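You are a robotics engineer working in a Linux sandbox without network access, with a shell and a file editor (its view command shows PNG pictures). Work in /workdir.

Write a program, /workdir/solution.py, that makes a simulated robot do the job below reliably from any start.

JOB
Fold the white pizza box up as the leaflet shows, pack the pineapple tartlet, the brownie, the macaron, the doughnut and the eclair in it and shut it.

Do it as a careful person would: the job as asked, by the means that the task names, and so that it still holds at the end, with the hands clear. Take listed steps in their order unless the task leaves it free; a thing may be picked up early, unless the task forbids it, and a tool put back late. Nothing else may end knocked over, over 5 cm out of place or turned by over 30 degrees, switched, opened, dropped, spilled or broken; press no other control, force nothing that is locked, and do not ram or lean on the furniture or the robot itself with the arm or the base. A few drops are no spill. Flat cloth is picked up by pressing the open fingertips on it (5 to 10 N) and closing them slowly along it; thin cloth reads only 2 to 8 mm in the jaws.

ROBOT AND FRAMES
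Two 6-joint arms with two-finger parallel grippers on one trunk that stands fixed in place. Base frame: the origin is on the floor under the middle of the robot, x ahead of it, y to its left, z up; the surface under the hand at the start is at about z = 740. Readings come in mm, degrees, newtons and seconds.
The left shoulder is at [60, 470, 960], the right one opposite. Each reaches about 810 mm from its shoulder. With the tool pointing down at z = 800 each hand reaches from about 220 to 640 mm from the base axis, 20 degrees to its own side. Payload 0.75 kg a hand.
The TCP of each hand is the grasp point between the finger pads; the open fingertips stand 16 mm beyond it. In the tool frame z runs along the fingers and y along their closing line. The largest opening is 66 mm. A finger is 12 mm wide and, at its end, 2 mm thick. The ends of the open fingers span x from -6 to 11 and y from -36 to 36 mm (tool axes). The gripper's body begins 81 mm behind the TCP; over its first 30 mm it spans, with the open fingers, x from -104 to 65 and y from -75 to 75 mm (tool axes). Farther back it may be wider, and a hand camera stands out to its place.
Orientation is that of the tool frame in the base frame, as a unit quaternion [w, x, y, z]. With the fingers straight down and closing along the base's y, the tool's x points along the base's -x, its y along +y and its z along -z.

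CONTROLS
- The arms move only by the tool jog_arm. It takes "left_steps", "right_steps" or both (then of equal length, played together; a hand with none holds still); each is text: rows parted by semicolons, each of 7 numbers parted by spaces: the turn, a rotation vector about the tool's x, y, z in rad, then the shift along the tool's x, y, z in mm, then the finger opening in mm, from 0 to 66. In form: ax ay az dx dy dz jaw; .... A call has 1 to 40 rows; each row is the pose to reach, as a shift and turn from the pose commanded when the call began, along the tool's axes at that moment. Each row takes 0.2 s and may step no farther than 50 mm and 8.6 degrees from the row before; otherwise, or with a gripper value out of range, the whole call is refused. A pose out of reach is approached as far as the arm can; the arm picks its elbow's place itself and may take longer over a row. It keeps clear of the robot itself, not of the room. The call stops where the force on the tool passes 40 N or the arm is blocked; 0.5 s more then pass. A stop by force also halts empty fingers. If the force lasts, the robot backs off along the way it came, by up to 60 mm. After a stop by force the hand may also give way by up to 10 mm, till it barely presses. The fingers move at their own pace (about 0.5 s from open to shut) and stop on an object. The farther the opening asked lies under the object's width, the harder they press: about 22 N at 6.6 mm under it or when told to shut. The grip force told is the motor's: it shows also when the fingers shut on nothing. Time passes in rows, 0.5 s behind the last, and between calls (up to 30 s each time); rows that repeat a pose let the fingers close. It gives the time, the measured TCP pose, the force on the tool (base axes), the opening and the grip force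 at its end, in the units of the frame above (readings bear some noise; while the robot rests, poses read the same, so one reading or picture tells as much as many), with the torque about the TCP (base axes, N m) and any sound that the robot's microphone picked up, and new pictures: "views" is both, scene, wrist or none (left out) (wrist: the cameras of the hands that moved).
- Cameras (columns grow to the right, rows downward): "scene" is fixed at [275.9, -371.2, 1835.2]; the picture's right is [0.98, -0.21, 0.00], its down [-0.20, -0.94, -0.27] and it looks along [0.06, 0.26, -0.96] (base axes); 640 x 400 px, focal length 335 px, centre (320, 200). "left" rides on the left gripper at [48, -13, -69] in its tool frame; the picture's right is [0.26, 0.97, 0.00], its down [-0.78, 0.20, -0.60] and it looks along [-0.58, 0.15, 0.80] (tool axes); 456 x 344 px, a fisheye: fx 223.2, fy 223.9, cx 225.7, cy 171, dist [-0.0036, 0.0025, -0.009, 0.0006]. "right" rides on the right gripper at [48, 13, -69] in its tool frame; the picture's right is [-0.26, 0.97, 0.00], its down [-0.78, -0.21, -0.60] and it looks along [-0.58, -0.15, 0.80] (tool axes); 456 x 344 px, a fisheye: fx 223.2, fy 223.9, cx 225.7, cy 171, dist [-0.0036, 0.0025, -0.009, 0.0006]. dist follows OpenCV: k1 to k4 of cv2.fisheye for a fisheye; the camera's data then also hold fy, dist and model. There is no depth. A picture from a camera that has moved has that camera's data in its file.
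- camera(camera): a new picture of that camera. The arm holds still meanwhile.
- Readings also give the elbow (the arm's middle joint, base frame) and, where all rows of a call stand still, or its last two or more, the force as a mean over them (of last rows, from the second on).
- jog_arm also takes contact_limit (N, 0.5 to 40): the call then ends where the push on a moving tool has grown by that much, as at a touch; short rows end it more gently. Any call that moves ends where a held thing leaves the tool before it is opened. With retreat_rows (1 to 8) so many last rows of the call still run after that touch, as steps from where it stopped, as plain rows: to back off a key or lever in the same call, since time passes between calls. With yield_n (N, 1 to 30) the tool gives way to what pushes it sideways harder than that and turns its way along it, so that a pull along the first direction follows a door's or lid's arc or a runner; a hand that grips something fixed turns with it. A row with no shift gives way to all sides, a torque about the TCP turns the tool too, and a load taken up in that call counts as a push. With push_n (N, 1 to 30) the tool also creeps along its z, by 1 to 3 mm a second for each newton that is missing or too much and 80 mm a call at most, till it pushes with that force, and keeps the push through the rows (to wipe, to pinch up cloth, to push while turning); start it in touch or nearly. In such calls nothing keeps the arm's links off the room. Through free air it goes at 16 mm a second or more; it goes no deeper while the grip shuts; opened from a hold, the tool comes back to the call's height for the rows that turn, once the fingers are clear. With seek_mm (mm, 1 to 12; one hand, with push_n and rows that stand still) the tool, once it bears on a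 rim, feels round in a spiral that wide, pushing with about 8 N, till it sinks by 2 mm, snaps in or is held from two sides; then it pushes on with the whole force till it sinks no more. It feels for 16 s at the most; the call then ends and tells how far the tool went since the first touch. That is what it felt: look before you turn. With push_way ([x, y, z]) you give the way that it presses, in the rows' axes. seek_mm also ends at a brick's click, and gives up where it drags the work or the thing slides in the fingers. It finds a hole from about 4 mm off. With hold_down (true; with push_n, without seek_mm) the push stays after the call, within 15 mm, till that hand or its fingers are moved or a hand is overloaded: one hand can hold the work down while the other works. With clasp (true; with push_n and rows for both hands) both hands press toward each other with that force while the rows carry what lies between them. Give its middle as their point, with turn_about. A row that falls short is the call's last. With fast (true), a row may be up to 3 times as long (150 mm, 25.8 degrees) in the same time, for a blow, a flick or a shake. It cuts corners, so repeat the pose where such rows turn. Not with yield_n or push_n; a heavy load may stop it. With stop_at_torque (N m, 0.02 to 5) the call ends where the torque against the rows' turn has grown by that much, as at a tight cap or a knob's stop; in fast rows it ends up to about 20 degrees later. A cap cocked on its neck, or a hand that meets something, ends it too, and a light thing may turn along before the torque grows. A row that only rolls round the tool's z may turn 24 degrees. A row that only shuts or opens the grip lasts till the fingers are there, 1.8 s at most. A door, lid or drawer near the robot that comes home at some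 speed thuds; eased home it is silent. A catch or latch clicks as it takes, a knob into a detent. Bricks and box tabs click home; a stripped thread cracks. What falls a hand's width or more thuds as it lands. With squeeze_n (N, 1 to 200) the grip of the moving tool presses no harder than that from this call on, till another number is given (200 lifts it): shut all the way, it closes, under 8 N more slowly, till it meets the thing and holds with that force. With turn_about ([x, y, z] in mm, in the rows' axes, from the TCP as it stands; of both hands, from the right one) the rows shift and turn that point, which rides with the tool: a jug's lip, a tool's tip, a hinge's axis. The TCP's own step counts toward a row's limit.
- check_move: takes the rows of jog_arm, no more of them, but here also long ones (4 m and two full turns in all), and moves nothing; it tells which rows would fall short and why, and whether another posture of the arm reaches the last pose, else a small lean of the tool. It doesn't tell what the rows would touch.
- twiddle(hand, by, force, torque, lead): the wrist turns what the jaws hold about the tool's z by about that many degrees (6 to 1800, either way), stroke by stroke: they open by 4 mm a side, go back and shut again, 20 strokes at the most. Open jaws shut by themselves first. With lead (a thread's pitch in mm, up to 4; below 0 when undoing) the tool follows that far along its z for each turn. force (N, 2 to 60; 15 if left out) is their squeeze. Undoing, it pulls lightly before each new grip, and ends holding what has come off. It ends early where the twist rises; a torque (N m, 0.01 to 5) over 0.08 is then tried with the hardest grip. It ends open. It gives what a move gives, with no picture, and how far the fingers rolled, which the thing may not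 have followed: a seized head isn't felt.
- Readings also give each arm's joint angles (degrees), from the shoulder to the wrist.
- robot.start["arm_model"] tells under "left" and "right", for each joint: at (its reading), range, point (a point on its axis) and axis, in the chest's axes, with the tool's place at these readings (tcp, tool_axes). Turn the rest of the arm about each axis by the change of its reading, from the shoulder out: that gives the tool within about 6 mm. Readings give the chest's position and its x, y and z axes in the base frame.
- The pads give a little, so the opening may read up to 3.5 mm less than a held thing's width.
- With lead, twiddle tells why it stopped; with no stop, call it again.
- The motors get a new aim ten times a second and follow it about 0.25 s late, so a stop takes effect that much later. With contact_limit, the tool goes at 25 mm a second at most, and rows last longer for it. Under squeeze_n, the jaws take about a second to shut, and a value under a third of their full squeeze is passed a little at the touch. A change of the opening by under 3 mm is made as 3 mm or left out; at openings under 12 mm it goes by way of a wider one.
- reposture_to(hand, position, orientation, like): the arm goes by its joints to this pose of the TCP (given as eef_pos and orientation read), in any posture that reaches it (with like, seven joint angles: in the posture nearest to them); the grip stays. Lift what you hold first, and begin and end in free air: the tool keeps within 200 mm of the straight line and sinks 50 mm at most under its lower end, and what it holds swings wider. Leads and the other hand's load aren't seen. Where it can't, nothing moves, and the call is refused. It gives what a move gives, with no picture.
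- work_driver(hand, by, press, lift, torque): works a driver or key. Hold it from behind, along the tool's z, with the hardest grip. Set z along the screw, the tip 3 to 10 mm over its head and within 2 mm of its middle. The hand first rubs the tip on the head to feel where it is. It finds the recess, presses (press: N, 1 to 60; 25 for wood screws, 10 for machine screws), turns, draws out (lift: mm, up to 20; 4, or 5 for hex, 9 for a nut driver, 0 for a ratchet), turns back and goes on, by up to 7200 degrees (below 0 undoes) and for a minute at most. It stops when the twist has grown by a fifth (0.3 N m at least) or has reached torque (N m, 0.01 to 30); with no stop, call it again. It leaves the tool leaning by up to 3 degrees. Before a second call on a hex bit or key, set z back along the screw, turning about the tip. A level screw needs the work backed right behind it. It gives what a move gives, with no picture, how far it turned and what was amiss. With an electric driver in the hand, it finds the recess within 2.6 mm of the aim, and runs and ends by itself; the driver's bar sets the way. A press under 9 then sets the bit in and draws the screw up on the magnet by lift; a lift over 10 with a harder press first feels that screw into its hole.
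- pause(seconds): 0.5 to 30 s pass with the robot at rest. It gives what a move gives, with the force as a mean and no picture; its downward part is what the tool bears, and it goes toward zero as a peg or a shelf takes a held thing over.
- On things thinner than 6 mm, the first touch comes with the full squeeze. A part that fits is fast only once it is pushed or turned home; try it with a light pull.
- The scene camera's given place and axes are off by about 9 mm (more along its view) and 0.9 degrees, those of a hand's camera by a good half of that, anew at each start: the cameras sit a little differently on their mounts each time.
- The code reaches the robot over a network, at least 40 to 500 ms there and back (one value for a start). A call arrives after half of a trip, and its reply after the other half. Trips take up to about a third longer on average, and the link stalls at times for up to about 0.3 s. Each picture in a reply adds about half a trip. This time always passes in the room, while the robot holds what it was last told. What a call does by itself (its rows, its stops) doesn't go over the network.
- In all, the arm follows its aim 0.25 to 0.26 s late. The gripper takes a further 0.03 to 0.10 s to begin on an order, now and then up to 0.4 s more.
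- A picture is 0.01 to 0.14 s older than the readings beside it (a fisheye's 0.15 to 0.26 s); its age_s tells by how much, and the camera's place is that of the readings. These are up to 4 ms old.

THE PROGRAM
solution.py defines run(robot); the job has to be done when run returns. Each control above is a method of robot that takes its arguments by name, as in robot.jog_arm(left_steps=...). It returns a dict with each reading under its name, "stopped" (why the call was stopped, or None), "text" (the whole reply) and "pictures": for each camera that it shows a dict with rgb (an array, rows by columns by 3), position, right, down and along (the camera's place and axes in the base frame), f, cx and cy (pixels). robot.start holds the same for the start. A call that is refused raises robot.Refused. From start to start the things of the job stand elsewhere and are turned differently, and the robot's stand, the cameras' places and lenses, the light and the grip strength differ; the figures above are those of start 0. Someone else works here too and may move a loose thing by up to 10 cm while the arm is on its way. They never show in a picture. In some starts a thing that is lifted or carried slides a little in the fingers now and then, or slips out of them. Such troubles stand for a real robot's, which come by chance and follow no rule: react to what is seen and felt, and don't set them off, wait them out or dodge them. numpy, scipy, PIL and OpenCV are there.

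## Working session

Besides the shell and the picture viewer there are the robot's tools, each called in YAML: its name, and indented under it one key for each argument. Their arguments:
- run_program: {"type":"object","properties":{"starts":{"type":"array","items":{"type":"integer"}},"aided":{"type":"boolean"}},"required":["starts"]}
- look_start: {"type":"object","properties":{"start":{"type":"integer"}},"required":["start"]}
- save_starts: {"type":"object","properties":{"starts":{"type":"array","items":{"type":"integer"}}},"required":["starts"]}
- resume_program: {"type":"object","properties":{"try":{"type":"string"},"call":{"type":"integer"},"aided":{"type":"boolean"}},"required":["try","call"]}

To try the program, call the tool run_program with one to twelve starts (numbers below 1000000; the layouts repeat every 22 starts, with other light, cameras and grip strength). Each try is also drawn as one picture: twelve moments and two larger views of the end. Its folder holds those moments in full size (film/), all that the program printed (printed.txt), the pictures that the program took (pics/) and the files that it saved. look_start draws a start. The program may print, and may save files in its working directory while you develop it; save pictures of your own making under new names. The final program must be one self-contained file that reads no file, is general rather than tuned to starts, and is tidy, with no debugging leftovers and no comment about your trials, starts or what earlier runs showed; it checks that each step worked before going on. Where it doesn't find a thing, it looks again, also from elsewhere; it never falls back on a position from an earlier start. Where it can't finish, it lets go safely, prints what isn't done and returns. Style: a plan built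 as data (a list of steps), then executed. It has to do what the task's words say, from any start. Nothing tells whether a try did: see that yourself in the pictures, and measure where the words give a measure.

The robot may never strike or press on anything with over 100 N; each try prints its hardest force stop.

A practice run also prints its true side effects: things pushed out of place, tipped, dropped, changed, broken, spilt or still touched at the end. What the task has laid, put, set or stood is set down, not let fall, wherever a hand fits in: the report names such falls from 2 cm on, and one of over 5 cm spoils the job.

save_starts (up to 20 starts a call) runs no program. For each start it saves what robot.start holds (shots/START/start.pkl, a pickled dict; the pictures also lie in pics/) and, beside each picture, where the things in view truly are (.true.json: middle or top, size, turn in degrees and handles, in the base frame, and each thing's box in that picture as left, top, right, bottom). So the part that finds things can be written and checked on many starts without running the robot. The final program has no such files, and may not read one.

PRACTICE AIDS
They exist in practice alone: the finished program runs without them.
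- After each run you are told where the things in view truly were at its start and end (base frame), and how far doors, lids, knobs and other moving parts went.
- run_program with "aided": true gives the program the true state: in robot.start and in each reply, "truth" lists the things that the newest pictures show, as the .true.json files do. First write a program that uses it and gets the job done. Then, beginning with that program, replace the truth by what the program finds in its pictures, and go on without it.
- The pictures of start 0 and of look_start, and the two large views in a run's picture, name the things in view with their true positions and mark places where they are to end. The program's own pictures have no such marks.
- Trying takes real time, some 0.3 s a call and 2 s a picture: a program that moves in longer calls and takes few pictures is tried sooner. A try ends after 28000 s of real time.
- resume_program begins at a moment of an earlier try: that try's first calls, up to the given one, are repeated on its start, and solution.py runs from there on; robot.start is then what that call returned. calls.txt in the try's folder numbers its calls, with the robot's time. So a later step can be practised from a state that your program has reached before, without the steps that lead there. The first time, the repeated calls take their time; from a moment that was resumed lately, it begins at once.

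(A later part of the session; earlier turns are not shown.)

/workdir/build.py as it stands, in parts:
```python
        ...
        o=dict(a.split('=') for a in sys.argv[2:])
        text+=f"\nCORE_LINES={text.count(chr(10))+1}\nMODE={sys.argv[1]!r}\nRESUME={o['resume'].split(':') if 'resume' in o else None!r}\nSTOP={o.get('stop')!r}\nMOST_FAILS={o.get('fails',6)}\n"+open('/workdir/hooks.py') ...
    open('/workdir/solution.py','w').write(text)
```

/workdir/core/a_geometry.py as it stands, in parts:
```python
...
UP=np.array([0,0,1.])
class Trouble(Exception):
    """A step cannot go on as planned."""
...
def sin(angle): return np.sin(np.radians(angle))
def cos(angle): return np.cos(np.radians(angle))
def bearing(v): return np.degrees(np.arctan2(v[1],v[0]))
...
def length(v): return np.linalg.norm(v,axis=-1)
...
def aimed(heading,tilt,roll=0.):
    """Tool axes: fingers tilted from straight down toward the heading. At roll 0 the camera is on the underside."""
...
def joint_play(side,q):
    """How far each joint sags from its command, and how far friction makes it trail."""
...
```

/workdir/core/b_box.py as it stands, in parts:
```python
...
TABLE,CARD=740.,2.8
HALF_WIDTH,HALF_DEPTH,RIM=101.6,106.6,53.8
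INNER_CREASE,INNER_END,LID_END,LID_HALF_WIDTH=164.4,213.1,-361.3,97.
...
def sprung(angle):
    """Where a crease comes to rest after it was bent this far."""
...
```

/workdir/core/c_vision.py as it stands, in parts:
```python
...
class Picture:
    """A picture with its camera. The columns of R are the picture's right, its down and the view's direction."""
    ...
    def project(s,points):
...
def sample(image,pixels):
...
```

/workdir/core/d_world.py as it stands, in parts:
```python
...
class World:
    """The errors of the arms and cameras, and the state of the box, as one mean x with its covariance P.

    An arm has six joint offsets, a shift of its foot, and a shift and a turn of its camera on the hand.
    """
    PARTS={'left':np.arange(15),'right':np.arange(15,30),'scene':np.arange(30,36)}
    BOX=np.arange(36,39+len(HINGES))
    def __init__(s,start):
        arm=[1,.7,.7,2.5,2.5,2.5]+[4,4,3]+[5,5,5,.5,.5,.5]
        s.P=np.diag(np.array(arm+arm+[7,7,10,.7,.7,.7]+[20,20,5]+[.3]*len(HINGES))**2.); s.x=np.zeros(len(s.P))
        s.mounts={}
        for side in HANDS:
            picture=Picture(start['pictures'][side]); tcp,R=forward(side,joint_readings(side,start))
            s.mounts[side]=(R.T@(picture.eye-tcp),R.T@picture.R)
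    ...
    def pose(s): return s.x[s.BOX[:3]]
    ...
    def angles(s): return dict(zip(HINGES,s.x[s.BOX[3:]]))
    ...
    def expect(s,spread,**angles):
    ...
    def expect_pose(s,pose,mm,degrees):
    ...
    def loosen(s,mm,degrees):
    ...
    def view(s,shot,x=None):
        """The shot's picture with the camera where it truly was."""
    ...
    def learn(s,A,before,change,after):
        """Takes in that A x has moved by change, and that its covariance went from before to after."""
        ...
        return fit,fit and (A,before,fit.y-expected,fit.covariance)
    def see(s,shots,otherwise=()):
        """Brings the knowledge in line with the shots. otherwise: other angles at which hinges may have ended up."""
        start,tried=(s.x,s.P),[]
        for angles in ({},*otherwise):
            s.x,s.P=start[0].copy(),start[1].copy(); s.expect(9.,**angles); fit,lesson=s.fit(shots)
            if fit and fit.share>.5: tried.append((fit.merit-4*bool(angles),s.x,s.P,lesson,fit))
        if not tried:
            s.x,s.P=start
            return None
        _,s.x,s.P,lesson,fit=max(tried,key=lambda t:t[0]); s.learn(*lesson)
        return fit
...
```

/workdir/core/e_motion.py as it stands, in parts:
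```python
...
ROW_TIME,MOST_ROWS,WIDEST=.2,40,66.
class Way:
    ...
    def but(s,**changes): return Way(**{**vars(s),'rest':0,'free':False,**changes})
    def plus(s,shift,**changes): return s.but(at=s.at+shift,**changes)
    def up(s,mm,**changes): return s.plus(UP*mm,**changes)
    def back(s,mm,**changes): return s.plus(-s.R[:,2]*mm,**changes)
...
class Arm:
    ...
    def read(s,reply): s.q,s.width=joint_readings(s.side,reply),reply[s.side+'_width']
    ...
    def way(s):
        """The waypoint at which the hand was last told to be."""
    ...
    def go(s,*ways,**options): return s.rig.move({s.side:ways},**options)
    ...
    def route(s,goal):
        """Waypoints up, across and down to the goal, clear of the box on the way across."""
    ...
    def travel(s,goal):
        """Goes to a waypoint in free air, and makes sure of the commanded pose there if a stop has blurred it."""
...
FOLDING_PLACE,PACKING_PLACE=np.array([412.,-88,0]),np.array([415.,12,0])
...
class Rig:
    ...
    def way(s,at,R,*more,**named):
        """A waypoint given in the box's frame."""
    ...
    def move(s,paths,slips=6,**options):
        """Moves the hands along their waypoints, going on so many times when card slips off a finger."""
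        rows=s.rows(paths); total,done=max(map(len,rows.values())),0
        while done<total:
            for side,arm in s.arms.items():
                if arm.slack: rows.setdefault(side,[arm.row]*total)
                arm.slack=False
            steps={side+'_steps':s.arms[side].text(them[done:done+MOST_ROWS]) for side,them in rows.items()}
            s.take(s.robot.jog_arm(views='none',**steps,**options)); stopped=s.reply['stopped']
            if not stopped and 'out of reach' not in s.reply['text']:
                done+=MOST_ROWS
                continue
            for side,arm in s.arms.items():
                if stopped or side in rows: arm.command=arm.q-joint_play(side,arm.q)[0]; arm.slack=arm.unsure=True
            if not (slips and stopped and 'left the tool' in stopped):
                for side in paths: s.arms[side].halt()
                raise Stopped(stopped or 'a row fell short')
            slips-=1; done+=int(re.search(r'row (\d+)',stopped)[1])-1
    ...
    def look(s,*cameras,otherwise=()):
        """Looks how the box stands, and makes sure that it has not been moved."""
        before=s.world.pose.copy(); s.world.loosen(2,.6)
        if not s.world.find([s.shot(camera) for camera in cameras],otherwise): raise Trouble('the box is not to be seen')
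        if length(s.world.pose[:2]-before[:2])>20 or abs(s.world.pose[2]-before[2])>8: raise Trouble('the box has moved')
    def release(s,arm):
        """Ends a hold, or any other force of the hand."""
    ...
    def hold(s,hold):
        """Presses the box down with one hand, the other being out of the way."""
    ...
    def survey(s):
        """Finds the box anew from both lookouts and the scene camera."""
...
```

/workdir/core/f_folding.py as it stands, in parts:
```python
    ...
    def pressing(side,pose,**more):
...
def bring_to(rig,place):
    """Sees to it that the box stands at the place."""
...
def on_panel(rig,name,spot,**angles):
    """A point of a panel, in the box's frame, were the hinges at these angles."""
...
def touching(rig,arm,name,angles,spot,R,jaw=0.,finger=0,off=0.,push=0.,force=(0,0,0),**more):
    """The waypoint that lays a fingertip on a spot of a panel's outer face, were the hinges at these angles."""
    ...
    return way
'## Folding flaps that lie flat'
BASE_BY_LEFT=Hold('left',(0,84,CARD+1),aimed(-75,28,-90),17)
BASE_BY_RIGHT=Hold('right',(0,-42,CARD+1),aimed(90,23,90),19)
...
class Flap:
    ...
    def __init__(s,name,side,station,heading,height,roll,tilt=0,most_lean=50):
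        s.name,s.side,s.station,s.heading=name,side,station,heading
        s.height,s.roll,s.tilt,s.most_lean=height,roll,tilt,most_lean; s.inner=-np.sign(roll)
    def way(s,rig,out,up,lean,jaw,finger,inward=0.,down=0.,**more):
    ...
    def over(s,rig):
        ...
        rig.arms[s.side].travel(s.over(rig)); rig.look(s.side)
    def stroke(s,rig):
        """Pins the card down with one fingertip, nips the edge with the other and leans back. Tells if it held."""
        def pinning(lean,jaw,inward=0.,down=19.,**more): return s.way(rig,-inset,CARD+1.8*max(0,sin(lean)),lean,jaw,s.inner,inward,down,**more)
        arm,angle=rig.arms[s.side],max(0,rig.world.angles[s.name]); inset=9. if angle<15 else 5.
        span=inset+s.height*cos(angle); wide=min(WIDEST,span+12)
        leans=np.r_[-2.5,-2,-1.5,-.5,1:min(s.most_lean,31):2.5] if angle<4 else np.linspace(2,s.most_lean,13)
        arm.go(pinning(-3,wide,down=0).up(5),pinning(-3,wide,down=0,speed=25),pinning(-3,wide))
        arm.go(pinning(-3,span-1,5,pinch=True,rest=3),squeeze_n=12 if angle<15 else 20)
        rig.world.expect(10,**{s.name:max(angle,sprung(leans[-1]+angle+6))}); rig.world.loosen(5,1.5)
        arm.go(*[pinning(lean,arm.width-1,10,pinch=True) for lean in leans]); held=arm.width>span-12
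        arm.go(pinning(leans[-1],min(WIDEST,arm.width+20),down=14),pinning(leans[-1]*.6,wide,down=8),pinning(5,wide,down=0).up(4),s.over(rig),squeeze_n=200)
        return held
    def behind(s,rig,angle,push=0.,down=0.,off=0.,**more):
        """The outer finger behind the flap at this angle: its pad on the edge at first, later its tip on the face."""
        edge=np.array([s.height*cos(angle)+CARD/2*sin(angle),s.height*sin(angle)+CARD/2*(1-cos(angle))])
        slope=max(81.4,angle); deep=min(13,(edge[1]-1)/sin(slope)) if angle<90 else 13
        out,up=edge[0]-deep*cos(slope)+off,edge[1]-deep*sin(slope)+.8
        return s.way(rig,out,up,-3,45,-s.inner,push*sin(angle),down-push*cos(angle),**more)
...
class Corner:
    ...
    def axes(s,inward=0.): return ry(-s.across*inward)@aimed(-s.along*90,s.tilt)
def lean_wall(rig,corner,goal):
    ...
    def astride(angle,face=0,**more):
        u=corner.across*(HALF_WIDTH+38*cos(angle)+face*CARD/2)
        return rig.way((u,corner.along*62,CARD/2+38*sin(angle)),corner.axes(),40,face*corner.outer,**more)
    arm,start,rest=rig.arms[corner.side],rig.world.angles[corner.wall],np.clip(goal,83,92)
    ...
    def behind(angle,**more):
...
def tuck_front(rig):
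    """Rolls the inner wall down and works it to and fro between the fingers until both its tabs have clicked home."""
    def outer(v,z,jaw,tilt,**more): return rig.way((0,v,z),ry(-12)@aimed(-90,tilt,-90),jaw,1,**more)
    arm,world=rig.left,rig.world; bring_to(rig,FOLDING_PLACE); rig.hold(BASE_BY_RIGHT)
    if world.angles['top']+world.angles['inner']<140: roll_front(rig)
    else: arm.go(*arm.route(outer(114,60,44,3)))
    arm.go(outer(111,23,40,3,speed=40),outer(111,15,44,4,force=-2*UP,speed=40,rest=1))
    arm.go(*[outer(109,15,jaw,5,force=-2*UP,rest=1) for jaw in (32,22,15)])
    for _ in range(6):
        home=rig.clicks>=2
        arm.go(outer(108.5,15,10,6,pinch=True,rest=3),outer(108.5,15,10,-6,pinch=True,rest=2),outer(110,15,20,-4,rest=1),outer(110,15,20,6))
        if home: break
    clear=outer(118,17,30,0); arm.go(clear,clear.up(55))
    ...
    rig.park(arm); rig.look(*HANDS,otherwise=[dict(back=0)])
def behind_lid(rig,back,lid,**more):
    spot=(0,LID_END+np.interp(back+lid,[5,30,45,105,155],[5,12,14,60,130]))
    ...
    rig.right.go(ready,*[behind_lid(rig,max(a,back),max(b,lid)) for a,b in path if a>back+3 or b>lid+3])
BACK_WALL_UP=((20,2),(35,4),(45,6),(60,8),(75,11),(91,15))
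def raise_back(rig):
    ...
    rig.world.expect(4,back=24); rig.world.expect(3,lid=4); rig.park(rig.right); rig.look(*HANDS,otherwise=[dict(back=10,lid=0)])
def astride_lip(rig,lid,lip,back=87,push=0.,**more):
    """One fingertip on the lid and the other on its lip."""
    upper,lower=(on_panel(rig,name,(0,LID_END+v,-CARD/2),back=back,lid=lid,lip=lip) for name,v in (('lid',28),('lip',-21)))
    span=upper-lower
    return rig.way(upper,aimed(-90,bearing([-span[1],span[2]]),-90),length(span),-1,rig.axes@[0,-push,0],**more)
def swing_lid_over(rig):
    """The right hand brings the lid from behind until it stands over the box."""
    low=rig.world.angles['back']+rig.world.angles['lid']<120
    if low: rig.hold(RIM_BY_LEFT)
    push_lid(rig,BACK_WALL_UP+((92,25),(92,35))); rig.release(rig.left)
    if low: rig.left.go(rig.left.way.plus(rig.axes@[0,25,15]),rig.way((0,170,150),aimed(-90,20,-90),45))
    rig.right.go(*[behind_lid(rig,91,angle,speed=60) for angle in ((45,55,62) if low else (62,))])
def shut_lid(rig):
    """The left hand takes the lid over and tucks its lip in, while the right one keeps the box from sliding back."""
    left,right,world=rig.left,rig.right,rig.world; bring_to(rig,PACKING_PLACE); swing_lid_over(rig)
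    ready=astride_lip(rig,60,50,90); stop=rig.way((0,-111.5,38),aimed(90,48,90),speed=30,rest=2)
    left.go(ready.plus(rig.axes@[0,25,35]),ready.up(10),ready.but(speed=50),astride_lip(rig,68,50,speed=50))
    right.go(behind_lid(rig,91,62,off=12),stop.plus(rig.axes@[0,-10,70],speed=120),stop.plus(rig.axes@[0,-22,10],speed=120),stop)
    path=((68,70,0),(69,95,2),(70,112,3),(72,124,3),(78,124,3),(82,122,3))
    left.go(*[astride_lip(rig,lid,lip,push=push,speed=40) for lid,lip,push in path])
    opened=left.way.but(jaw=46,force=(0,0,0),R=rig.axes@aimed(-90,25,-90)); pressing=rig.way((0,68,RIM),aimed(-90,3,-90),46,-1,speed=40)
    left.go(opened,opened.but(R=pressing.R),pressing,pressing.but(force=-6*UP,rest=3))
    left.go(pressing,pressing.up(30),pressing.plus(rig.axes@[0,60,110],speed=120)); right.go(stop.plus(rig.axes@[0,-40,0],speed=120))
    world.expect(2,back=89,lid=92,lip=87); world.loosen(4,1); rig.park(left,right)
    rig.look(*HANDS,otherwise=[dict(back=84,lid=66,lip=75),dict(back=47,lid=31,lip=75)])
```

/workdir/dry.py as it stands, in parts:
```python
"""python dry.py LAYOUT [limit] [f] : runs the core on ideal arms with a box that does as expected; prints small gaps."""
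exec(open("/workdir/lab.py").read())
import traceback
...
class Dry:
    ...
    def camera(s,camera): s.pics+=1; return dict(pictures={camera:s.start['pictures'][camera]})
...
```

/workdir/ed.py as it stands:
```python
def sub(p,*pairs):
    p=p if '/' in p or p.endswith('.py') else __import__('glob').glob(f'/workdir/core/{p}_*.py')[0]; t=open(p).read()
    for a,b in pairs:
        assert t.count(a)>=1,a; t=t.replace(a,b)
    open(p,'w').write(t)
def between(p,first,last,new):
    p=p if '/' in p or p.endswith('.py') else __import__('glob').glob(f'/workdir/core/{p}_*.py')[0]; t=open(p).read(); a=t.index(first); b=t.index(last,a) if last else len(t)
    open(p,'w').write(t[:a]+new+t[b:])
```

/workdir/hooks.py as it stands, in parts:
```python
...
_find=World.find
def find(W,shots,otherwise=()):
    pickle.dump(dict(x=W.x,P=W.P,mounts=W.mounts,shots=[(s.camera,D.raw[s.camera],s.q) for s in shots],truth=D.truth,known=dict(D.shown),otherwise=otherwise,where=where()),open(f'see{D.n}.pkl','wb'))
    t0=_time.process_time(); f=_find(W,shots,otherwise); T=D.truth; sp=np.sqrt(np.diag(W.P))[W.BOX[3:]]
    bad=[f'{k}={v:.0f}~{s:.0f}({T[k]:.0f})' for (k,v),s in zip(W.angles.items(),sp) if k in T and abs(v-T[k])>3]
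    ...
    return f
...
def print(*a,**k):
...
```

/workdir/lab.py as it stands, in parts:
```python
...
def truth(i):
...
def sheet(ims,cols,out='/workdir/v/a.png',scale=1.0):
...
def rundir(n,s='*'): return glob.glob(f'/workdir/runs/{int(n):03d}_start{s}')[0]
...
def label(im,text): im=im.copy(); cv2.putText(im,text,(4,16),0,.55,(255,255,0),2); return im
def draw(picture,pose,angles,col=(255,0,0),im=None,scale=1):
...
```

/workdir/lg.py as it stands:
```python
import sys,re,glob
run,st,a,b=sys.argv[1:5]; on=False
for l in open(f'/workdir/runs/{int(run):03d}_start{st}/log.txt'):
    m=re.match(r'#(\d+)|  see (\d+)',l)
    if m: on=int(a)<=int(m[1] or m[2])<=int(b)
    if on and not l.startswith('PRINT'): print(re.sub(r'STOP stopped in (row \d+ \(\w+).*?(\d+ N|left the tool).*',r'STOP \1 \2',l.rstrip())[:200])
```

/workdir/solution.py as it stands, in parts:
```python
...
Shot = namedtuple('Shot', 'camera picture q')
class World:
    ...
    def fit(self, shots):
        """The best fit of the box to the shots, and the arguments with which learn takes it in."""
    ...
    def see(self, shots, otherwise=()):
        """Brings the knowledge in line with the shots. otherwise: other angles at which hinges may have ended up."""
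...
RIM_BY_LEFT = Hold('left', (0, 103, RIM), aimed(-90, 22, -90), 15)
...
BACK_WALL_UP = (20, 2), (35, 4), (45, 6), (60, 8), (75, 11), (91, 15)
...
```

```bash
cd /workdir; for s in 0 9 19 8; do echo "== $s"; grep -A0 -E "stroke|STEP" runs/061_start$s/log.txt | grep -v "^--" | awk '/STEP/{print; next} {print}' | cut -c1-150 | grep -E "STEP.*(wing|lip|side wall at)|stroke" | grep -v "w66/66\|w6[0-9]/66" | head -60; done | cut -c1-140 | head -150
```

```text
== 0
== STEP fold up the far side wall at call 14
#41 t74 stroke:1238 |r 96,-63,3 off 4,-3,1 w51/59 F 12,3,5 P409,-88,-2
#42 t79 stroke:1241 |r 92,-66,4 off -1,-6,0 w48/50 F 20,4,8 P405,-87,-3 sideF=31
#46 t89 stroke:1238 |r 97,-62,3 off 4,-2,0 w53/58 F 24,10,6
#47 t93 stroke:1241 |r 93,-66,4 off 0,-6,0 w47/52 F 11,-2,21 P399,-87,-6 sideF=63
#50 t101 stroke:1237 |r 99,-61,3 off 2,-1,0 w61/62 F 5,3,20
#51 t103 stroke:1238 |r 110,-56,3 off 14,4,0 w3/49 F 11,7,12 P405,-87,-3 sideF=80
#52 t107 stroke:1241 |r 94,-64,3 off -3,-4,-1 w2/2 F 10,0,22 P396,-88,-8 sideF=134
== STEP fold up the near side wall at call 61
#89 t192 stroke:1238 |r -92,-62,2 off 1,-2,-1 w60/59 F -8,-4,22
#90 t196 stroke:1241 |r -96,-62,3 off -4,-2,0 w52/58 F -16,-4,15 sideN=36
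#94 t206 stroke:1238 |r -93,-61,2 off 0,-1,0 w62/58 F -12,-6,19
#95 t210 stroke:1241 |r -100,-62,8 off -7,-2,4 w42/60 F -17,-4,14 P415,-85,-1 sideN=68
== STEP straighten the near side wall at call 129
== STEP straighten the far side wall at call 137
#159 t380 stroke:1238 |l 21,158,3 off -1,3,0 w54/57 F -1,8,21
#160 t385 stroke:1241 |l 21,156,3 off -1,1,0 w53/53 F 0,11,20 P410,-93,0 top=13 inner=20
== STEP fold the near wing of the lid at call 178
#198 t477 stroke:1237 |r -88,-235,3 off 0,0,0 w65/65 F 4,6,23 P416,11,0
#199 t479 stroke:1238 |r -93,-235,2 off -5,0,0 w47/52 F -12,-5,19 P415,11,0
#200 t483 stroke:1241 |r -93,-235,3 off -5,0,-1 w43/46 F -20,-6,16 wingN=35
#203 t491 stroke:1237 |r -88,-236,3 off 0,-1,0 w66/64 F 3,4,28
#204 t493 stroke:1238 |r -91,-236,2 off -3,-1,-1 w47/51 F -11,-7,18
#205 t497 stroke:1241 |r -94,-237,7 off -6,-2,3 w35/46 F -21,-6,18 P414,13,2 wingN=68
== STEP fold the far wing of the lid at call 210
#213 t523 stroke:1237 |r 88,-295,3 off 0,0,0 w65/65 F 10,5,23
#214 t525 stroke:1238 |r 89,-295,3 off 1,0,0 w50/52 F 14,2,5
#215 t530 stroke:1241 |r 94,-296,5 off 6,-1,2 w0/49 F 2,2,4 P414,12,1 wingF=3
#218 t538 stroke:1237 |r 89,-294,3 off 1,1,0 w64/65 F 4,3,23
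#219 t539 stroke:1238 |r 89,-296,3 off 1,-1,0 w49/52 F 12,2,6 P415,12,1
#220 t543 stroke:1241 |r 86,-301,4 off -2,-6,0 w39/48 F 12,-1,18 P418,11,-2 wingF=50
#223 t552 stroke:1237 |r 93,-295,3 off 1,0,0 w58/58 F 7,3,22
#224 t553 stroke:1238 |r 111,-296,12 off 19,-1,10 w20/45 F 21,4,12 P419,11,-2 wingF=38
#225 t557 stroke:1241 |r 94,-298,21 off 2,-3,17 w16/19 F -7,-2,6 P420,9,-4 wingF=85 STOP stopped in row 15 (right hand): the force on the to
== STEP fold the far wing of the lid at call 237
== STEP fold the lip of the lid at call 255
#258 t623 stroke:1237 |r -1,-353,3 off -1,-1,0 w66/65 F 6,1,28
#259 t625 stroke:1238 |r -1,-357,3 off -1,-4,0 w47/52 F -6,-10,22
#260 t629 stroke:1241 |r -1,-357,3 off -1,-5,0 w44/46 F -9,-17,21 lip=36
#263 t637 stroke:1237 |r -1,-352,3 off -1,0,1 w64/64 F 2,1,24
#264 t639 stroke:1238 |r -1,-358,3 off -1,-5,0 w45/51 F -6,-10,23
#265 t643 stroke:1241 |r -1,-353,8 off -1,-1,4 w36/44 F -8,-14,20 lip=79
== 9
== STEP fold up the far side wall at call 14
#41 t68 stroke:1238 |r 95,-62,3 off 2,-2,1 w56/59 F 23,10,6
#42 t73 stroke:1241 |r 96,-66,4 off 3,-6,1 w47/55 F 16,1,4 P417,-89,-2 sideF=30
#46 t82 stroke:1238 |r 99,-62,3 off 7,-2,1 w50/59 F 6,0,7 P416,-89,-2
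#47 t84 stroke:1241 |r 102,-63,10 off 10,-3,6 w37/49 F -13,-7,4 P408,-87,-5 sideF=11 STOP stopped in row 5 (left hand): the force on the too
== STEP fold up the far side wall at call 59
#86 t150 stroke:1238 |r 98,-63,3 off 5,-3,1 w49/59 F 4,-2,2 P419,-89,-4
#87 t154 stroke:1241 |r 91,-66,4 off -2,-6,0 w46/48 F 8,-3,22 P414,-89,-5 sideF=61
== STEP fold up the near side wall at call 96
#115 t222 stroke:1238 |r -94,-62,2 off -1,-2,-1 w63/59 F -12,-6,24
#116 t227 stroke:1241 |r -103,-69,4 off -10,-9,0 w27/62 F -7,-5,4 P420,-90,-2 sideN=7
#120 t236 stroke:1238 |r -99,-60,2 off -6,0,-1 w54/59 F -11,-2,18 P422,-89,-1
#121 t240 stroke:1241 |r -100,-60,4 off -7,0,0 w48/53 F -18,-5,19 P424,-88,0 sideN=38
#125 t250 stroke:1238 |r -96,-62,2 off -4,-2,-1 w55/58 F -9,-4,25 P423,-89,-1
#126 t254 stroke:1241 |r -99,-63,8 off -7,-3,4 w40/54 F -20,-8,19 P426,-87,1 sideN=71
== STEP straighten the near side wall at call 160
== STEP straighten the far side wall at call 168
#175 t388 stroke:1238 |l 21,160,2 off -1,5,-1 w52/57 F -8,14,22
#176 t392 stroke:1241 |l 20,159,2 off -2,3,-2 w51/51 F -9,26,20 top=12 inner=22
== STEP fold the near wing of the lid at call 220
#240 t543 stroke:1237 |r -89,-236,2 off -1,-1,0 w66/65 F 2,4,25
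#241 t545 stroke:1238 |r -90,-237,2 off -2,-2,-1 w49/52 F -8,-4,18
#242 t550 stroke:1241 |r -96,-236,3 off -8,-1,-1 w41/48 F -19,-5,17 wingN=33
#245 t557 stroke:1237 |r -89,-235,2 off -1,0,-1 w63/64 F 6,8,18
#246 t559 stroke:1238 |r -93,-236,2 off -5,-1,-1 w46/51 F -10,-1,18
#247 t563 stroke:1241 |r -94,-237,9 off -6,-2,4 w33/45 F -18,-4,18 P426,12,1 wingN=69
== STEP fold the far wing of the lid at call 252
#255 t588 stroke:1237 |r 88,-295,3 off 0,0,0 w65/65 F -3,-1,23
#256 t590 stroke:1238 |r 88,-297,3 off 0,-2,0 w49/52 F 14,2,7 P426,11,1
#257 t595 stroke:1241 |r 92,-296,5 off 4,-1,1 w0/48 F -3,-1,4 wingF=3
#260 t602 stroke:1237 |r 88,-294,3 off 0,1,0 w64/65 F 6,4,21
#261 t604 stroke:1238 |r 89,-295,3 off 1,0,0 w50/52 F 17,4,5
#262 t608 stroke:1241 |r 86,-301,4 off -2,-6,0 w40/49 F 10,-2,18 P430,9,-2 wingF=50
#265 t616 stroke:1237 |r 92,-296,3 off 0,-1,0 w57/58 F -4,-1,22
#266 t617 stroke:1238 |r 110,-296,12 off 18,-1,9 w21/45 F 14,1,11 wingF=38
#267 t621 stroke:1241 |r 92,-300,18 off 0,-5,14 w19/20 F -7,-2,8 P432,7,-4 wingF=83 STOP stopped in row 15 (right hand): the force on the to
== 19
== STEP fold up the far side wall at call 14
#41 t64 stroke:1238 |r 94,-61,3 off 1,-1,1 w58/59 F 20,9,8
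#42 t68 stroke:1241 |r 91,-63,4 off -2,-3,0 w53/57 F 18,7,8 P412,-86,-1 sideF=34
#46 t77 stroke:1238 |r 94,-61,3 off 1,-1,1 w55/58 F 16,6,7
#47 t81 stroke:1241 |r 91,-64,4 off -1,-4,0 w46/54 F 13,1,18 P406,-86,-3 sideF=65
== STEP fold up the near side wall at call 56
#84 t157 stroke:1238 |r -97,-62,3 off -4,-2,0 w60/59 F -12,-4,27
#85 t161 stroke:1241 |r -96,-63,4 off -3,-3,0 w52/59 F -16,-5,18 P426,-90,-2 sideN=34
#89 t170 stroke:1238 |r -96,-63,3 off -3,-3,0 w59/58 F -12,-6,29
#90 t174 stroke:1241 |r -99,-64,5 off -6,-4,1 w46/58 F -17,-6,17 P428,-89,-1 sideN=65
== STEP straighten the near side wall at call 139
== STEP straighten the far side wall at call 147
#154 t329 stroke:1238 |l 22,158,3 off 0,3,0 w56/57 F -4,10,21
#155 t334 stroke:1241 |l 21,158,3 off -1,3,0 w52/55 F -6,19,18 top=13 inner=21
== STEP fold the near wing of the lid at call 172
#190 t418 stroke:1237 |r -88,-235,3 off 0,0,1 w66/65 F 7,7,28
#191 t420 stroke:1238 |r -93,-235,2 off -5,0,0 w46/52 F -12,-3,21
#192 t424 stroke:1241 |r -92,-235,3 off -4,0,0 w44/45 F -18,-5,18 P418,11,0 wingN=35
#195 t432 stroke:1237 |r -89,-233,3 off -1,2,0 w63/64 F 2,4,22
#196 t433 stroke:1238 |r -93,-234,2 off -5,1,0 w45/51 F -9,-1,18
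#197 t437 stroke:1241 |r -93,-236,5 off -5,-1,1 w38/44 F -21,-4,16 P417,12,2 wingN=67
== STEP fold the far wing of the lid at call 202
#205 t462 stroke:1237 |r 88,-295,2 off 0,0,0 w64/65 F -3,-2,20
#206 t463 stroke:1238 |r 86,-296,3 off -2,-1,0 w52/52 F 8,-1,5 P417,11,1
#207 t469 stroke:1241 |r 87,-296,3 off -1,-1,0 w17/52 F 0,-2,4 P419,11,0 wingF=13
#210 t476 stroke:1237 |r 87,-294,3 off -1,1,0 w64/64 F 8,5,23
#211 t478 stroke:1238 |r 87,-295,3 off -1,0,0 w51/51 F 14,3,6
#212 t482 stroke:1241 |r 87,-299,4 off -1,-4,-1 w40/50 F 11,-2,18 P421,10,-2 wingF=67
== STEP fold the lip of the lid at call 217
#235 t528 stroke:1237 |r -1,-352,3 off -1,0,0 w65/65 F 6,2,26 P418,12,-1
#236 t530 stroke:1238 |r -1,-356,2 off -1,-4,-1 w53/52 F -2,-6,18
#237 t534 stroke:1241 |r -1,-357,3 off -1,-5,0 w44/52 F -5,-15,16 lip=35
#240 t542 stroke:1237 |r -1,-353,3 off -1,-1,0 w63/64 F 6,2,26
#241 t543 stroke:1238 |r -1,-356,2 off -1,-4,-1 w46/51 F -4,-8,21
#242 t547 stroke:1241 |r -1,-354,6 off -1,-2,2 w39/45 F -5,-15,17 lip=74
== 8
== STEP fold up the far side wall at call 14
#41 t73 stroke:1238 |r 94,-61,3 off 1,-1,0 w57/59 F 25,13,6
#42 t78 stroke:1241 |r 91,-62,4 off -2,-2,0 w52/56 F 22,7,6 P402,-89,-3 sideF=34
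#46 t88 stroke:1238 |r 94,-62,3 off 2,-2,0 w55/58 F 9,0,5
#47 t92 stroke:1241 |r 93,-64,4 off 0,-4,0 w46/54 F 11,0,20 P397,-89,-5 sideF=64
== STEP fold up the near side wall at call 56
#75 t163 stroke:1238 |r -99,-62,4 off -6,-2,1 w59/59 F -11,-9,19
#76 t168 stroke:1241 |r -100,-63,4 off -7,-3,0 w49/58 F -18,-6,18 P403,-92,-2 sideN=32
#80 t178 stroke:1238 |r -98,-61,4 off -6,-1,1 w55/58 F -14,-7,26
#81 t182 stroke:1241 |r -98,-63,5 off -5,-3,1 w46/54 F -21,-6,16 P406,-91,-1 sideN=65
== STEP straighten the near side wall at call 115
== STEP straighten the far side wall at call 123
#130 t321 stroke:1238 |l 20,158,3 off -2,3,0 w54/57 F -5,11,22
#131 t326 stroke:1241 |l 21,157,3 off -1,1,0 w53/53 F -10,23,22 top=14 inner=20
== STEP fold the near wing of the lid at call 149
#169 t418 stroke:1237 |r -88,-235,4 off 0,0,1 w66/65 F 5,7,31 P408,10,0
#170 t420 stroke:1238 |r -92,-235,3 off -4,0,0 w47/52 F -14,-6,23
#171 t424 stroke:1241 |r -91,-237,4 off -3,-2,0 w36/46 F -12,-3,11 P407,10,0 wingN=11
#174 t432 stroke:1237 |r -88,-236,4 off 0,-1,1 w65/64 F 2,1,26
#175 t434 stroke:1238 |r -93,-236,3 off -5,-1,0 w45/51 F -9,-3,21
#176 t438 stroke:1241 |r -93,-236,5 off -5,-1,0 w39/44 F -24,-8,18 P407,11,1 wingN=68
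== STEP fold the far wing of the lid at call 181
#184 t465 stroke:1237 |r 88,-294,3 off 0,1,0 w66/65 F 2,2,20 P406,11,1
#185 t467 stroke:1238 |r 87,-296,3 off -1,-1,0 w51/52 F 18,4,7 P407,11,0
#186 t471 stroke:1241 |r 87,-297,4 off -1,-2,0 w46/50 F 19,4,5 wingF=36
#189 t479 stroke:1237 |r 88,-295,3 off 0,0,0 w65/64 F 6,3,21
#190 t481 stroke:1238 |r 88,-296,3 off 0,-1,0 w50/51 F 18,5,6
#191 t485 stroke:1241 |r 88,-300,4 off 0,-5,0 w39/49 F 16,1,16 P411,9,-3 wingF=61
== STEP fold the lip of the lid at call 196
#199 t508 stroke:1237 |r -1,-353,3 off -1,-1,0 w65/65 F 6,1,25
#200 t510 stroke:1238 |r 0,-358,3 off 0,-5,0 w50/52 F -9,-12,23
#201 t515 stroke:1241 |r -1,-361,4 off -1,-8,0 w41/49 F -7,-19,13 lip=33
#204 t523 stroke:1237 |r 1,-352,3 off 1,1,1 w66/64 F 5,0,27
```

```bash
cd /workdir; cp -r core /tmp/core_061; python - <<'E'
from ed import *
between('f','    def stroke(s,rig):','    def behind(s,rig,angle','''    def stroke(s,rig):
        """Pins the card down with one fingertip, nips the edge with the other and leans back. Tells if it held."""
        def pinning(lean,jaw,inward=0.,down=19.,**more): return s.way(rig,-9,CARD+1.8*max(0,sin(lean)),lean,jaw,s.inner,inward,down,**more)
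        arm,angle=rig.arms[s.side],max(0,rig.world.angles[s.name]); span=9+s.height*cos(angle); wide=min(WIDEST,span+12)
        first=bearing([span,min(0,s.height*sin(angle)-CARD-.5)])
        leans=np.r_[np.linspace(first,0,5)[1:],1.5:min(s.most_lean,31):2.5] if angle<4 else np.linspace(2,s.most_lean,13)
        arm.go(pinning(first,wide,down=0).up(5),pinning(first,wide,down=0,speed=25),pinning(first,span+4,down=5,rest=1),pinning(first,span+4))
        arm.go(pinning(first,span-1,5,pinch=True,rest=3),squeeze_n=12)
        rig.world.expect(12,**{s.name:max(angle,sprung(leans[-1]+angle+6))}); rig.world.loosen(5,1.5)
        if arm.width>span-18: arm.go(*[pinning(lean,arm.width-1,s.pull,pinch=True) for lean in leans])
        else: leans=[5]
        held=arm.width>span-12
        arm.go(pinning(leans[-1],min(WIDEST,arm.width+20),down=14),pinning(leans[-1]*.6,wide,down=8),pinning(5,wide,down=0).up(4),s.over(rig),squeeze_n=200)
        return held
''')
sub('f',("s.height,s.roll,s.tilt,s.most_lean=height,roll,tilt,most_lean; s.inner=-np.sign(roll)","s.height,s.roll,s.tilt,s.most_lean=height,roll,tilt,most_lean; s.inner,s.pull=-np.sign(roll),10 if heading else 7"),
 ("aimed(-75,28,-90),17)","aimed(-75,28,-90),15)"),
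 ("corner.along*62","corner.along*50"),
 ("outer(111,15,44,4","outer(111,12,44,4"),("outer(109,15,jaw","outer(109,12,jaw"),
 ("arm.go(outer(108.5,15,10,6,pinch=True,rest=3),outer(108.5,15,10,-6,pinch=True,rest=2),outer(110,15,20,-4,rest=1),outer(110,15,20,6))","arm.go(outer(108.5,12,10,6,pinch=True,rest=3),outer(108.5,12,10,-6,pinch=True,rest=2),outer(110,12,20,-4,rest=1),outer(110,12,20,6))"))
sub('e',("arm.command=arm.q-joint_play(side,arm.q)[0]; arm.slack","arm.command=arm.q-.45*joint_play(side,arm.q)[0]; arm.slack"))
E
grep -n "tuck_front\|roll_front" runs/061_start9/log.txt | cut -c1-170 | head -30; python lg.py 61 0 333 352; python lg.py 61 19 310 334
```

```text
175:#183 t412 roll_front:1429 |l 0,178,63 off 0,2,0 w52/52 F -9,6,5
176:#184 t418 roll_front:1430 |l 3,80,31 off 3,3,1 w31/30 F -11,13,7 front=88 top=97 inner=41 frontEarN=90 sideF=90
177:#185 t420 tuck_front:1446 |l 2,110,18 off 2,-1,3 w45/44 F 4,-6,6 inner=37
178:#186 t422 tuck_front:1447 |l 0,109,15 off 0,0,0 w21/15 F 13,-19,-4 P425,-88,1 inner=64
179:#187 t425 tuck_front:1450 |l -1,110,17 off -1,0,2 w21/20 F 10,-16,-3 P423,-87,1 top=93 inner=68
180:#188 t428 tuck_front:1450 |l 0,110,18 off 0,0,3 w22/20 F 10,-14,-1 P423,-87,2
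181:#189 t431 tuck_front:1450 |l 0,111,19 off 0,1,4 w21/20 F 10,-18,-5 top=90 inner=70
182:#190 t434 tuck_front:1450 |l 0,111,19 off 0,1,4 w22/20 F 10,-15,0 P422,-87,2
183:#191 t437 tuck_front:1450 |l 1,111,20 off 1,1,5 w22/20 F 10,-15,0 top=88
184:#192 t441 tuck_front:1450 |l 2,110,19 off 2,0,4 w18/20 F 10,-14,-3 P423,-87,2 top=86 inner=78
185:#193 t442 tuck_front:1455 |l 1,117,74 off 1,-1,2 w30/30 F -1,3,-6 front=51 top=55 inner=44
202:#208 t475 roll_front:1429 |l -1,112,67 off -1,2,-1 w51/52 F -9,8,6 P423,-87,2
203:#209 t479 roll_front:1430 |l -1,82,24 off -1,5,-6 w28/30 F 1,-2,1 front=87 top=71 inner=80 sideF=92 STOP stopped in row 15 (left hand): the held thing left the tool; 
204:#210 t480 roll_front:1430 |l -1,82,23 off -1,5,-7 w28/30 F -7,8,4 |r -1,-42,3 off -1,0,-1 w0/0 F 0,3,22 top=73 inner=78
205:#211 t482 tuck_front:1446 |l 1,111,13 off 1,0,-2 w44/44 F 4,-6,4 front=85 top=70 inner=66
206:#212 t484 tuck_front:1447 |l -1,109,10 off -1,0,-5 w17/15 F 14,-21,-2 front=89 top=78 inner=91
207:#213 t487 tuck_front:1450 |l 0,110,15 off 0,0,0 w20/20 F 10,-17,-6 P423,-86,2 top=70 inner=109
208:#214 t490 tuck_front:1450 |l 2,110,15 off 2,0,0 w20/20 F 12,-18,-6 P423,-87,2 top=79 inner=100 heard: click, click
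209:#215 t493 tuck_front:1450 |l 1,110,14 off 1,0,-1 w20/20 F 11,-18,-6 P422,-87,2
210:#216 t495 tuck_front:1455 |l 0,117,69 off 0,-1,-3 w30/30 F -2,2,-6
  see 333 l 78 0.75 m50 [416.4  12.7  -0.9] err [0.4 0.7 0.1] 0.0s
== STEP shut the lid at call 333
#334 t833 hold:1071 |l 0,103,125 off 0,0,1 w64/66 F 11,-10,-3
  see 336 l+r 199 0.67 m110 [416.7  12.1  -1. ] err [ 0.7  0.1 -0. ] 0.3s
#337 t838 hold:1074 |l 0,104,53 off 0,1,-1 w0/0 F 2,-2,19
#338 t845 push_lid:1508 |r 0,-337,88 off 0,-1,0 w0/0 F 0,-1,4
#339 t850 push_lid:1511 |r 1,-39,145 off 1,-1,2 w0/0 F -8,-9,4 back=90 lid=35
#340 t852 release:1051 |l 2,103,56 off 2,0,2 w0/0 F 0,0,-6
#341 t854 swing_lid_over:1547 |l 0,170,149 off 0,0,-1 w45/45 F 1,-1,-6
#342 t856 swing_lid_over:1548 |r 1,-37,93 off 1,2,4 w0/0 F 2,1,6 lid=60
#343 t859 shut_lid:1558 |l 0,49,130 off 0,0,2 w45/46 F 14,-17,0 lid=63
#344 t862 shut_lid:1559 |r -1,-111,39 off -1,1,1 w0/0 F -7,-7,5
#345 t866 shut_lid:1562 |l 1,64,89 off 1,1,2 w26/27 F 2,1,6 P416,9,-1 back=87 lid=82 lip=116
#346 t870 shut_lid:1565 |l 1,67,57 off 1,-1,3 w46/46 F -5,5,10 back=90 lid=88 lip=12
#347 t873 shut_lid:1566 |l 0,127,165 off 0,-1,1 w46/46 F 11,-10,-2 P417,19,-1 back=75 lid=57 lip=39 backEarF=89
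#348 t874 shut_lid:1567 |r 0,-150,37 off 0,2,-1 w0/0 F 7,5,-8 P417,25,-1 back=52 lid=52
#349 t878 park:1063 |l -25,215,135 off 0,0,0 w64/66 F 8,-7,-2
#350 t883 park:1063 |r 3,-279,136 off 0,1,1 w66/66 F 1,-1,-7
  see 352 l+r 68 0.60 m24 [416.2  21.5  -1.4] err [-0.8 -3.5 -0.4] back=56~2(52) lid=30~3(52) 0.7s
   CORRECT lid 30 51.6
== FAILED shut the lid
== STEP shut the lid at call 352
  see 310 l 86 0.75 m57 [415.   13.1  -0.8] err [-3.   1.1  0.2] 0.0s
== STEP shut the lid at call 310
#311 t726 hold:1071 |l 0,103,125 off 0,0,2 w64/66 F 11,-10,-2
  see 313 l+r 189 0.74 m122 [415.   12.9  -0.8] err [-3.   0.9  0.2] 0.1s
#314 t730 hold:1074 |l 1,104,54 off 1,1,0 w0/0 F 6,-3,19
#315 t737 push_lid:1508 |r 0,-338,84 off 0,-1,-1 w0/0 F 2,-1,5
#316 t741 push_lid:1511 |r 2,-39,145 off 2,0,2 w0/0 F -8,-7,4 lid=36
#317 t743 release:1051 |l 3,104,56 off 3,1,2 w0/0 F -1,2,-8
#318 t745 swing_lid_over:1547 |l -1,168,150 off -1,-2,0 w45/45 F -1,-1,-7 back=90
#319 t747 swing_lid_over:1548 |r 0,-38,91 off 0,0,2 w0/0 F 0,0,6 lid=61
#320 t750 shut_lid:1558 |l 1,49,132 off 1,-1,4 w45/46 F 14,-16,0 lid=62
#321 t753 shut_lid:1559 |r 1,-112,38 off 1,-1,0 w0/0 F -7,-6,5
#322 t756 shut_lid:1562 |l 1,62,89 off 1,0,2 w28/27 F 4,1,5 P418,8,-1 back=86 lid=82 lip=108
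#323 t760 shut_lid:1565 |l 4,60,88 off 4,-8,35 w46/46 F 3,-2,4 P421,8,-1 top=95 inner=84 lip=88 STOP row 14 (left 45 N
#324 t761 let_go:1088 |l 1,65,140 off -1,0,-3 w46/46 F -3,0,-6 |r 1,-111,36 off 1,1,-2 w0/0 F 0,-2,4 P420,11,0
#325 t763 let_go:1088 |r 0,-152,69 off -1,0,-4 w0/0 F 9,5,-7
#326 t767 park:1063 |l -23,213,132 off 0,-1,-3 w66/66 F 10,-8,-2
#327 t768 sync:930
#328 t769 park:1063 |l -24,215,136 off -1,1,1 w66/66 F 2,-2,6
#329 t775 park:1063 |r 3,-280,232 off -1,1,-3 w66/66 F 1,-1,4
#330 t776 sync:930
#331 t777 park:1063 |r 3,-281,233 off -1,0,-2 w66/66 F 3,1,5
  see 334 l+r+s None [415.   12.9  -0.8] err ? top=82~2(95) back=35~15(86) lid=18~16(82) lip=71~0(88) 2.5s
   CORRECT lip 71 88.4
   CORRECT top 82 95.0
   CORRECT lid 18 81.9
   CORRECT back 35 86.5
== FAILED shut the lid
== STEP shut the lid at call 334
```

```bash
cd /workdir; python - <<'E'
from ed import *
between('f','def behind_lid(rig','BACK_WALL_UP=','''def behind_lid(rig,back,lid,near=False,**more):
    """The right fingertips on the lid's outside: the nearer to its hinge, the farther it has come."""
    spot=(0,LID_END+(178 if near else np.interp(back+lid,[5,30,45,105,155],[5,12,14,60,130])))
    return touching(rig,rig.right,'lid',dict(back=back,lid=lid),spot,aimed(90,60 if near else 48,90),**more)
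def push_lid(rig,path,near=False):
    """Gets behind the lid with the right hand, and pushes it through those angles of the path that lie ahead."""
    back,lid=rig.world.angles['back'],rig.world.angles['lid']; ready=behind_lid(rig,back,lid,near,off=min(9,back/3))
    rig.right.go(*rig.right.route(ready.plus(rig.axes@[0,-55,10])),ready.but(speed=50))
    rig.world.expect(15,back=max(back,35)); rig.world.expect(4+path[-1][1]/3,lid=max(lid,path[-1][1]/2))
    rig.right.go(ready,*[behind_lid(rig,max(a,back),max(b,lid),near) for a,b in path if a>back+3 or b>lid+3])
''')
between('f','def astride_lip(rig',None,'''def astride_lip(rig,lid,lip,back=87,push=0.,**more):
    """One fingertip on the lid and the other on its lip."""
    spots=(('lid',28),('lip',np.interp(lid,[82,87],[-21,-12])))
    upper,lower=(on_panel(rig,name,(0,LID_END+v,-CARD/2),back=back,lid=lid,lip=lip) for name,v in spots); span=upper-lower
    return rig.way(upper,aimed(-90,bearing([-span[1],span[2]]),-90),length(span),-1,rig.axes@[0,-push,0],**more)
LID_RESTS=[dict(back=back,lid=lid,lip=lip) for back,lid,lip in ((24,4,70),(35,17,70),(47,31,70),(37,48,65),(52,52,65),(52,52,40),(70,58,65),(84,66,70),(86,82,88),(89,92,87))]
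def swing_lid_over(rig):
    """The right hand brings the lid over the box. One that is bent already is pushed near its hinge, to spare its wings."""
    left,lid,front=rig.left,rig.world.angles['lid'],rig.way((0,111.5,35),aimed(-90,50,-90),speed=40)
    if lid<35: rig.hold(RIM_BY_LEFT)
    else: left.travel(front.plus(rig.axes@[0,45,20],speed=120)); left.go(front)
    rig.world.otherwise=LID_RESTS; push_lid(rig,BACK_WALL_UP+((92,25),(92,35)),lid>=35)
    if lid>=35: rig.right.go(behind_lid(rig,91,lid+4,speed=50))
    rig.release(left); left.go(left.way.plus(rig.axes@[0,25,15]),rig.way((0,170,150),aimed(-90,20,-90),45))
    rig.right.go(*[behind_lid(rig,91,max(lid+4,angle),speed=60) for angle in (45,55,62)])
    return max(lid+4,62)
def shut_lid(rig):
    """The left hand takes the lid over and tucks its lip in, while the right one keeps the box from sliding back."""
    left,right,world=rig.left,rig.right,rig.world
    if world.angles['back']+world.angles['lid']<115: bring_to(rig,PACKING_PLACE)
    lip=min(world.angles['lip']-18,66); lid=min(swing_lid_over(rig),80)
    ready=astride_lip(rig,lid-2,lip,90); stop=rig.way((0,-111.5,38),aimed(90,48,90),speed=30,rest=2)
    left.go(ready.plus(rig.axes@[0,25,35]),ready.up(10),ready.but(speed=50),astride_lip(rig,max(lid,68),lip,speed=50))
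    right.go(right.way.back(14),stop.plus(rig.axes@[0,-10,70],speed=120),stop.plus(rig.axes@[0,-22,10],speed=120),stop)
    path=((68,70,0),(69,95,2),(70,112,3),(72,124,3),(78,124,3),(82,124,3),(85,114,3),(87,104,2))
    left.go(*[astride_lip(rig,max(lid,a),b,push=push,speed=40) for a,b,push in path])
    opened=left.way.but(jaw=46,force=(0,0,0),R=rig.axes@aimed(-90,10,-90)); pressing=rig.way((0,68,RIM),aimed(-90,3,-90),46,-1,speed=40)
    left.go(opened,pressing,pressing.but(force=-6*UP,rest=3))
    left.go(pressing,pressing.up(30),pressing.plus(rig.axes@[0,60,110],speed=120)); right.go(stop.plus(rig.axes@[0,-40,0],speed=120))
    world.expect(2,**LID_RESTS[-1])
    if not rig.survey(): raise Trouble('the box is not to be seen')
''')
between('d','    def see(s,shots',None,'''    def see(s,shots):
        """Brings the knowledge in line with the shots."""
        start,tried=(s.x,s.P),[]
        for angles in ({},*s.otherwise):
            s.x,s.P=start[0].copy(),start[1].copy(); s.expect(9.,**angles); fit,lesson=s.fit(shots)
            if fit and fit.share>.5: tried.append((fit.merit-4*bool(angles),s.x,s.P,lesson,fit))
        if not tried:
            s.x,s.P=start
            return None
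        _,s.x,s.P,lesson,fit=max(tried,key=lambda t:t[0]); s.learn(*lesson)
        return fit
    def search(s,shots,span,swing):
        """Like see, for a box that may be anywhere within span and swing."""
        start,pictures=(s.x.copy(),s.P.copy()),[s.view(shot) for shot in shots]
        rough=search(pictures,s.pose,s.angles,span,swing)
        s.expect_pose(search(pictures,rough,s.angles,25,5),12,4); fit=s.see(shots)
        if not fit: s.x,s.P=start
        return fit
    def find(s,shots):
        """Sees the box where it is expected or, if that fits poorly, wherever else it fits much better."""
        start=s.x.copy(),s.P.copy(); fit=s.see(shots)
        if not fit or fit.share<.7:
            near=s.x,s.P; s.x,s.P=start; elsewhere=s.search(shots,120,35)
            if elsewhere and elsewhere.merit>(fit.merit if fit else 10)+15: fit=elsewhere
            else: s.x,s.P=near
        if fit: s.otherwise=[]
        return fit
''')
sub('d',("        s.mounts={}\n","        s.mounts,s.otherwise={},[]\n"),
 ("a shift and a turn of its camera on the hand.\n","a shift and a turn of its camera on the hand.\n    otherwise lists other angles at which hinges may have ended up since the box was last seen.\n"))
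sub('e',("before=s.world.pose.copy(); s.world.loosen(2,.6)\n","before=s.world.pose.copy(); s.world.loosen(2,.6); s.world.otherwise=[*s.world.otherwise,*otherwise]\n"),("for camera in cameras],otherwise)","for camera in cameras])"))
sub('hooks.py',("def find(W,shots,otherwise=()):\n","def find(W,shots):\n    otherwise=W.otherwise\n"),("f=_find(W,shots,otherwise)","f=_find(W,shots)"))
E
cat > /tmp/t1.py <<'E'
exec(open('/workdir/lab.py').read())
def load(run,st,n):
    d=pickle.load(open(f'{rundir(run,st)}/see{n}.pkl','rb')); W=World(start(0)); W.x,W.P,W.mounts=d['x'],d['P'],d['mounts']
    return W,[Shot(c,Picture(r),q) for c,r,q in d['shots']],d
ims=[]
for st in (0,19,8):
    for f in sorted(glob.glob(rundir(61,st)+'/see*.pkl'),key=lambda f:int(f.split('see')[-1][:-4])):
        n=int(f.split('see')[-1][:-4])
        if n<{0:350,19:330,8:296}[st]: continue
        W,shots,d=load(61,st,n); W.otherwise=LID_RESTS; t=time.time(); fit=W.find(shots); T={**d['known'],**d['truth']}
        print(st,n,d['where'],[s.camera[0] for s in shots],fit and (len(fit.marks['kind']),round(fit.share,2),round(fit.merit)),W.pose,T['pose'],[(round(W.angles[k]),round(T[k])) for k in ('back','lid','lip')],round(time.time()-t,1))
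        if (st,n) in ((0,352),(19,334)): ims+=[draw(W.view(s),W.pose,W.angles)[:344,:456] for s in shots]
sheet(ims,3)
E
python /tmp/t1.py
```

```text
0 352 look:1042 ['l', 'r'] (74, np.float64(0.66), 34) [416.1  21.8  -0.9] [417.  25.  -1.] [(55, 52), (51, 52), (65, 39)] 2.1
0 355 look:1042 ['l', 'r'] (42, np.float64(0.68), 16) [416.   26.2  -0.6] [417.  25.  -1.] [(53, 52), (51, 52), (75, 39)] 1.9
0 361 bring_to:1170 ['l', 'r'] (40, np.float64(0.68), 16) [415.8  12.1  -0.5] [416.  11.  -1.] [(52, 51), (52, 51), (75, 39)] 1.8
0 364 look:1042 ['l', 'r'] (54, np.float64(0.64), 22) [416.2  11.3  -0.4] [416.  11.  -1.] [(53, 51), (52, 51), (75, 39)] 2.0
0 379 survey:1081 ['l', 'r', 's'] (160, np.float64(0.69), 75) [430.7  24.2   6. ] [432.  26.   6.] [(55, 53), (51, 53), (76, 39)] 4.6
19 334 survey:1081 ['l', 'r', 's'] (210, np.float64(0.73), 117) [414.4   8.6  -0.2] [420.  11.   0.] [(91, 86), (77, 82), (91, 88)] 2.5
19 347 look:1042 ['l', 'r'] (115, np.float64(0.62), 52) [418.1  22.1  -1.1] [422.  24.   0.] [(56, 52), (53, 54), (65, 41)] 2.1
19 350 look:1042 ['l', 'r'] (43, np.float64(0.74), 23) [418.4  24.6  -0.8] [422.  24.   0.] [(54, 52), (49, 54), (75, 41)] 0.8
19 356 bring_to:1170 ['l', 'r'] (32, np.float64(0.63), 13) [415.5  12.9  -0.6] [418.  11.   0.] [(53, 52), (49, 53), (75, 41)] 1.8
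19 359 look:1042 ['l', 'r'] (58, np.float64(0.68), 27) [415.1  11.8  -0.8] [418.  11.   0.] [(53, 52), (49, 53), (75, 41)] 2.0
19 374 survey:1081 ['l', 'r', 's'] (240, np.float64(0.74), 134) [429.   32.3   6.8] [435.  29.   7.] [(50, 54), (58, 55), (40, 41)] 2.4
8 301 look:1042 ['l', 'r'] (84, np.float64(0.65), 34) [420.6  18.7  -3.1] [416.  20.  -3.] [(55, 52), (52, 52), (65, 39)] 2.1
8 304 look:1042 ['l', 'r'] (59, np.float64(0.71), 26) [420.8  19.8  -3.5] [416.  20.  -3.] [(54, 52), (51, 52), (75, 39)] 0.8
8 320 look:1042 ['l', 'r'] (130, np.float64(0.65), 63) [434.5 129.2  -3. ] [430. 128.  -4.] [(40, 28), (28, 45), (70, 56)] 2.2
8 327 survey:1081 ['l', 'r', 's'] (210, np.float64(0.74), 126) [433.3 128.8  -3.3] [430. 128.  -4.] [(36, 28), (36, 45), (54, 56)] 1.3
8 330 look:1042 ['l', 'r'] (45, np.float64(0.66), 18) [433.7 128.5  -3.1] [430. 128.  -4.] [(23, 28), (49, 45), (65, 56)] 2.0
8 336 bring_to:1170 ['l', 'r'] (42, np.float64(0.63), 16) [418.6  15.1   0.2] [416.  11.   0.] [(35, 28), (40, 45), (54, 56)] 2.1
8 345 look:1042 ['l'] (51, np.float64(0.68), 23) [419.9  15.8   0.7] [416.  11.   0.] [(35, 29), (40, 45), (54, 56)] 1.1
8 348 look:1042 ['l', 'r'] (78, np.float64(0.74), 43) [421.   12.2   0.2] [416.  11.   0.] [(35, 28), (39, 45), (54, 56)] 1.1
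8 363 survey:1081 ['l', 'r', 's'] (235, np.float64(0.76), 146) [434.1  28.8   6.3] [430.  26.   7.] [(38, 37), (48, 48), (52, 56)] 2.1
```

```bash
cd /workdir; cat > /tmp/t2.py <<'E'
exec(open('/workdir/lab.py').read())
ims=[]
for i in range(22):
    p=Picture(start(i)['pictures']['left']); c=truth(i)['baking tray']['centre']
    r,k=np.mgrid[-150:150,-150:150]; pts=np.stack([c[0]-r*1.,c[1]-k*1.,np.full(r.shape,757.)],-1)
    ims.append(label(sample(p.rgb,p.project(pts)),str(i)))
sheet(ims,6,scale=.9)
E
python /tmp/t2.py
```

```text
Traceback (most recent call last):
  File "/tmp/t2.py", line 4, in <module>
    p=Picture(start(i)['pictures']['left']); c=truth(i)['baking tray']['centre']
                                               ~~~~~~~~^^^^^^^^^^^^^^^
KeyError: 'baking tray'
```

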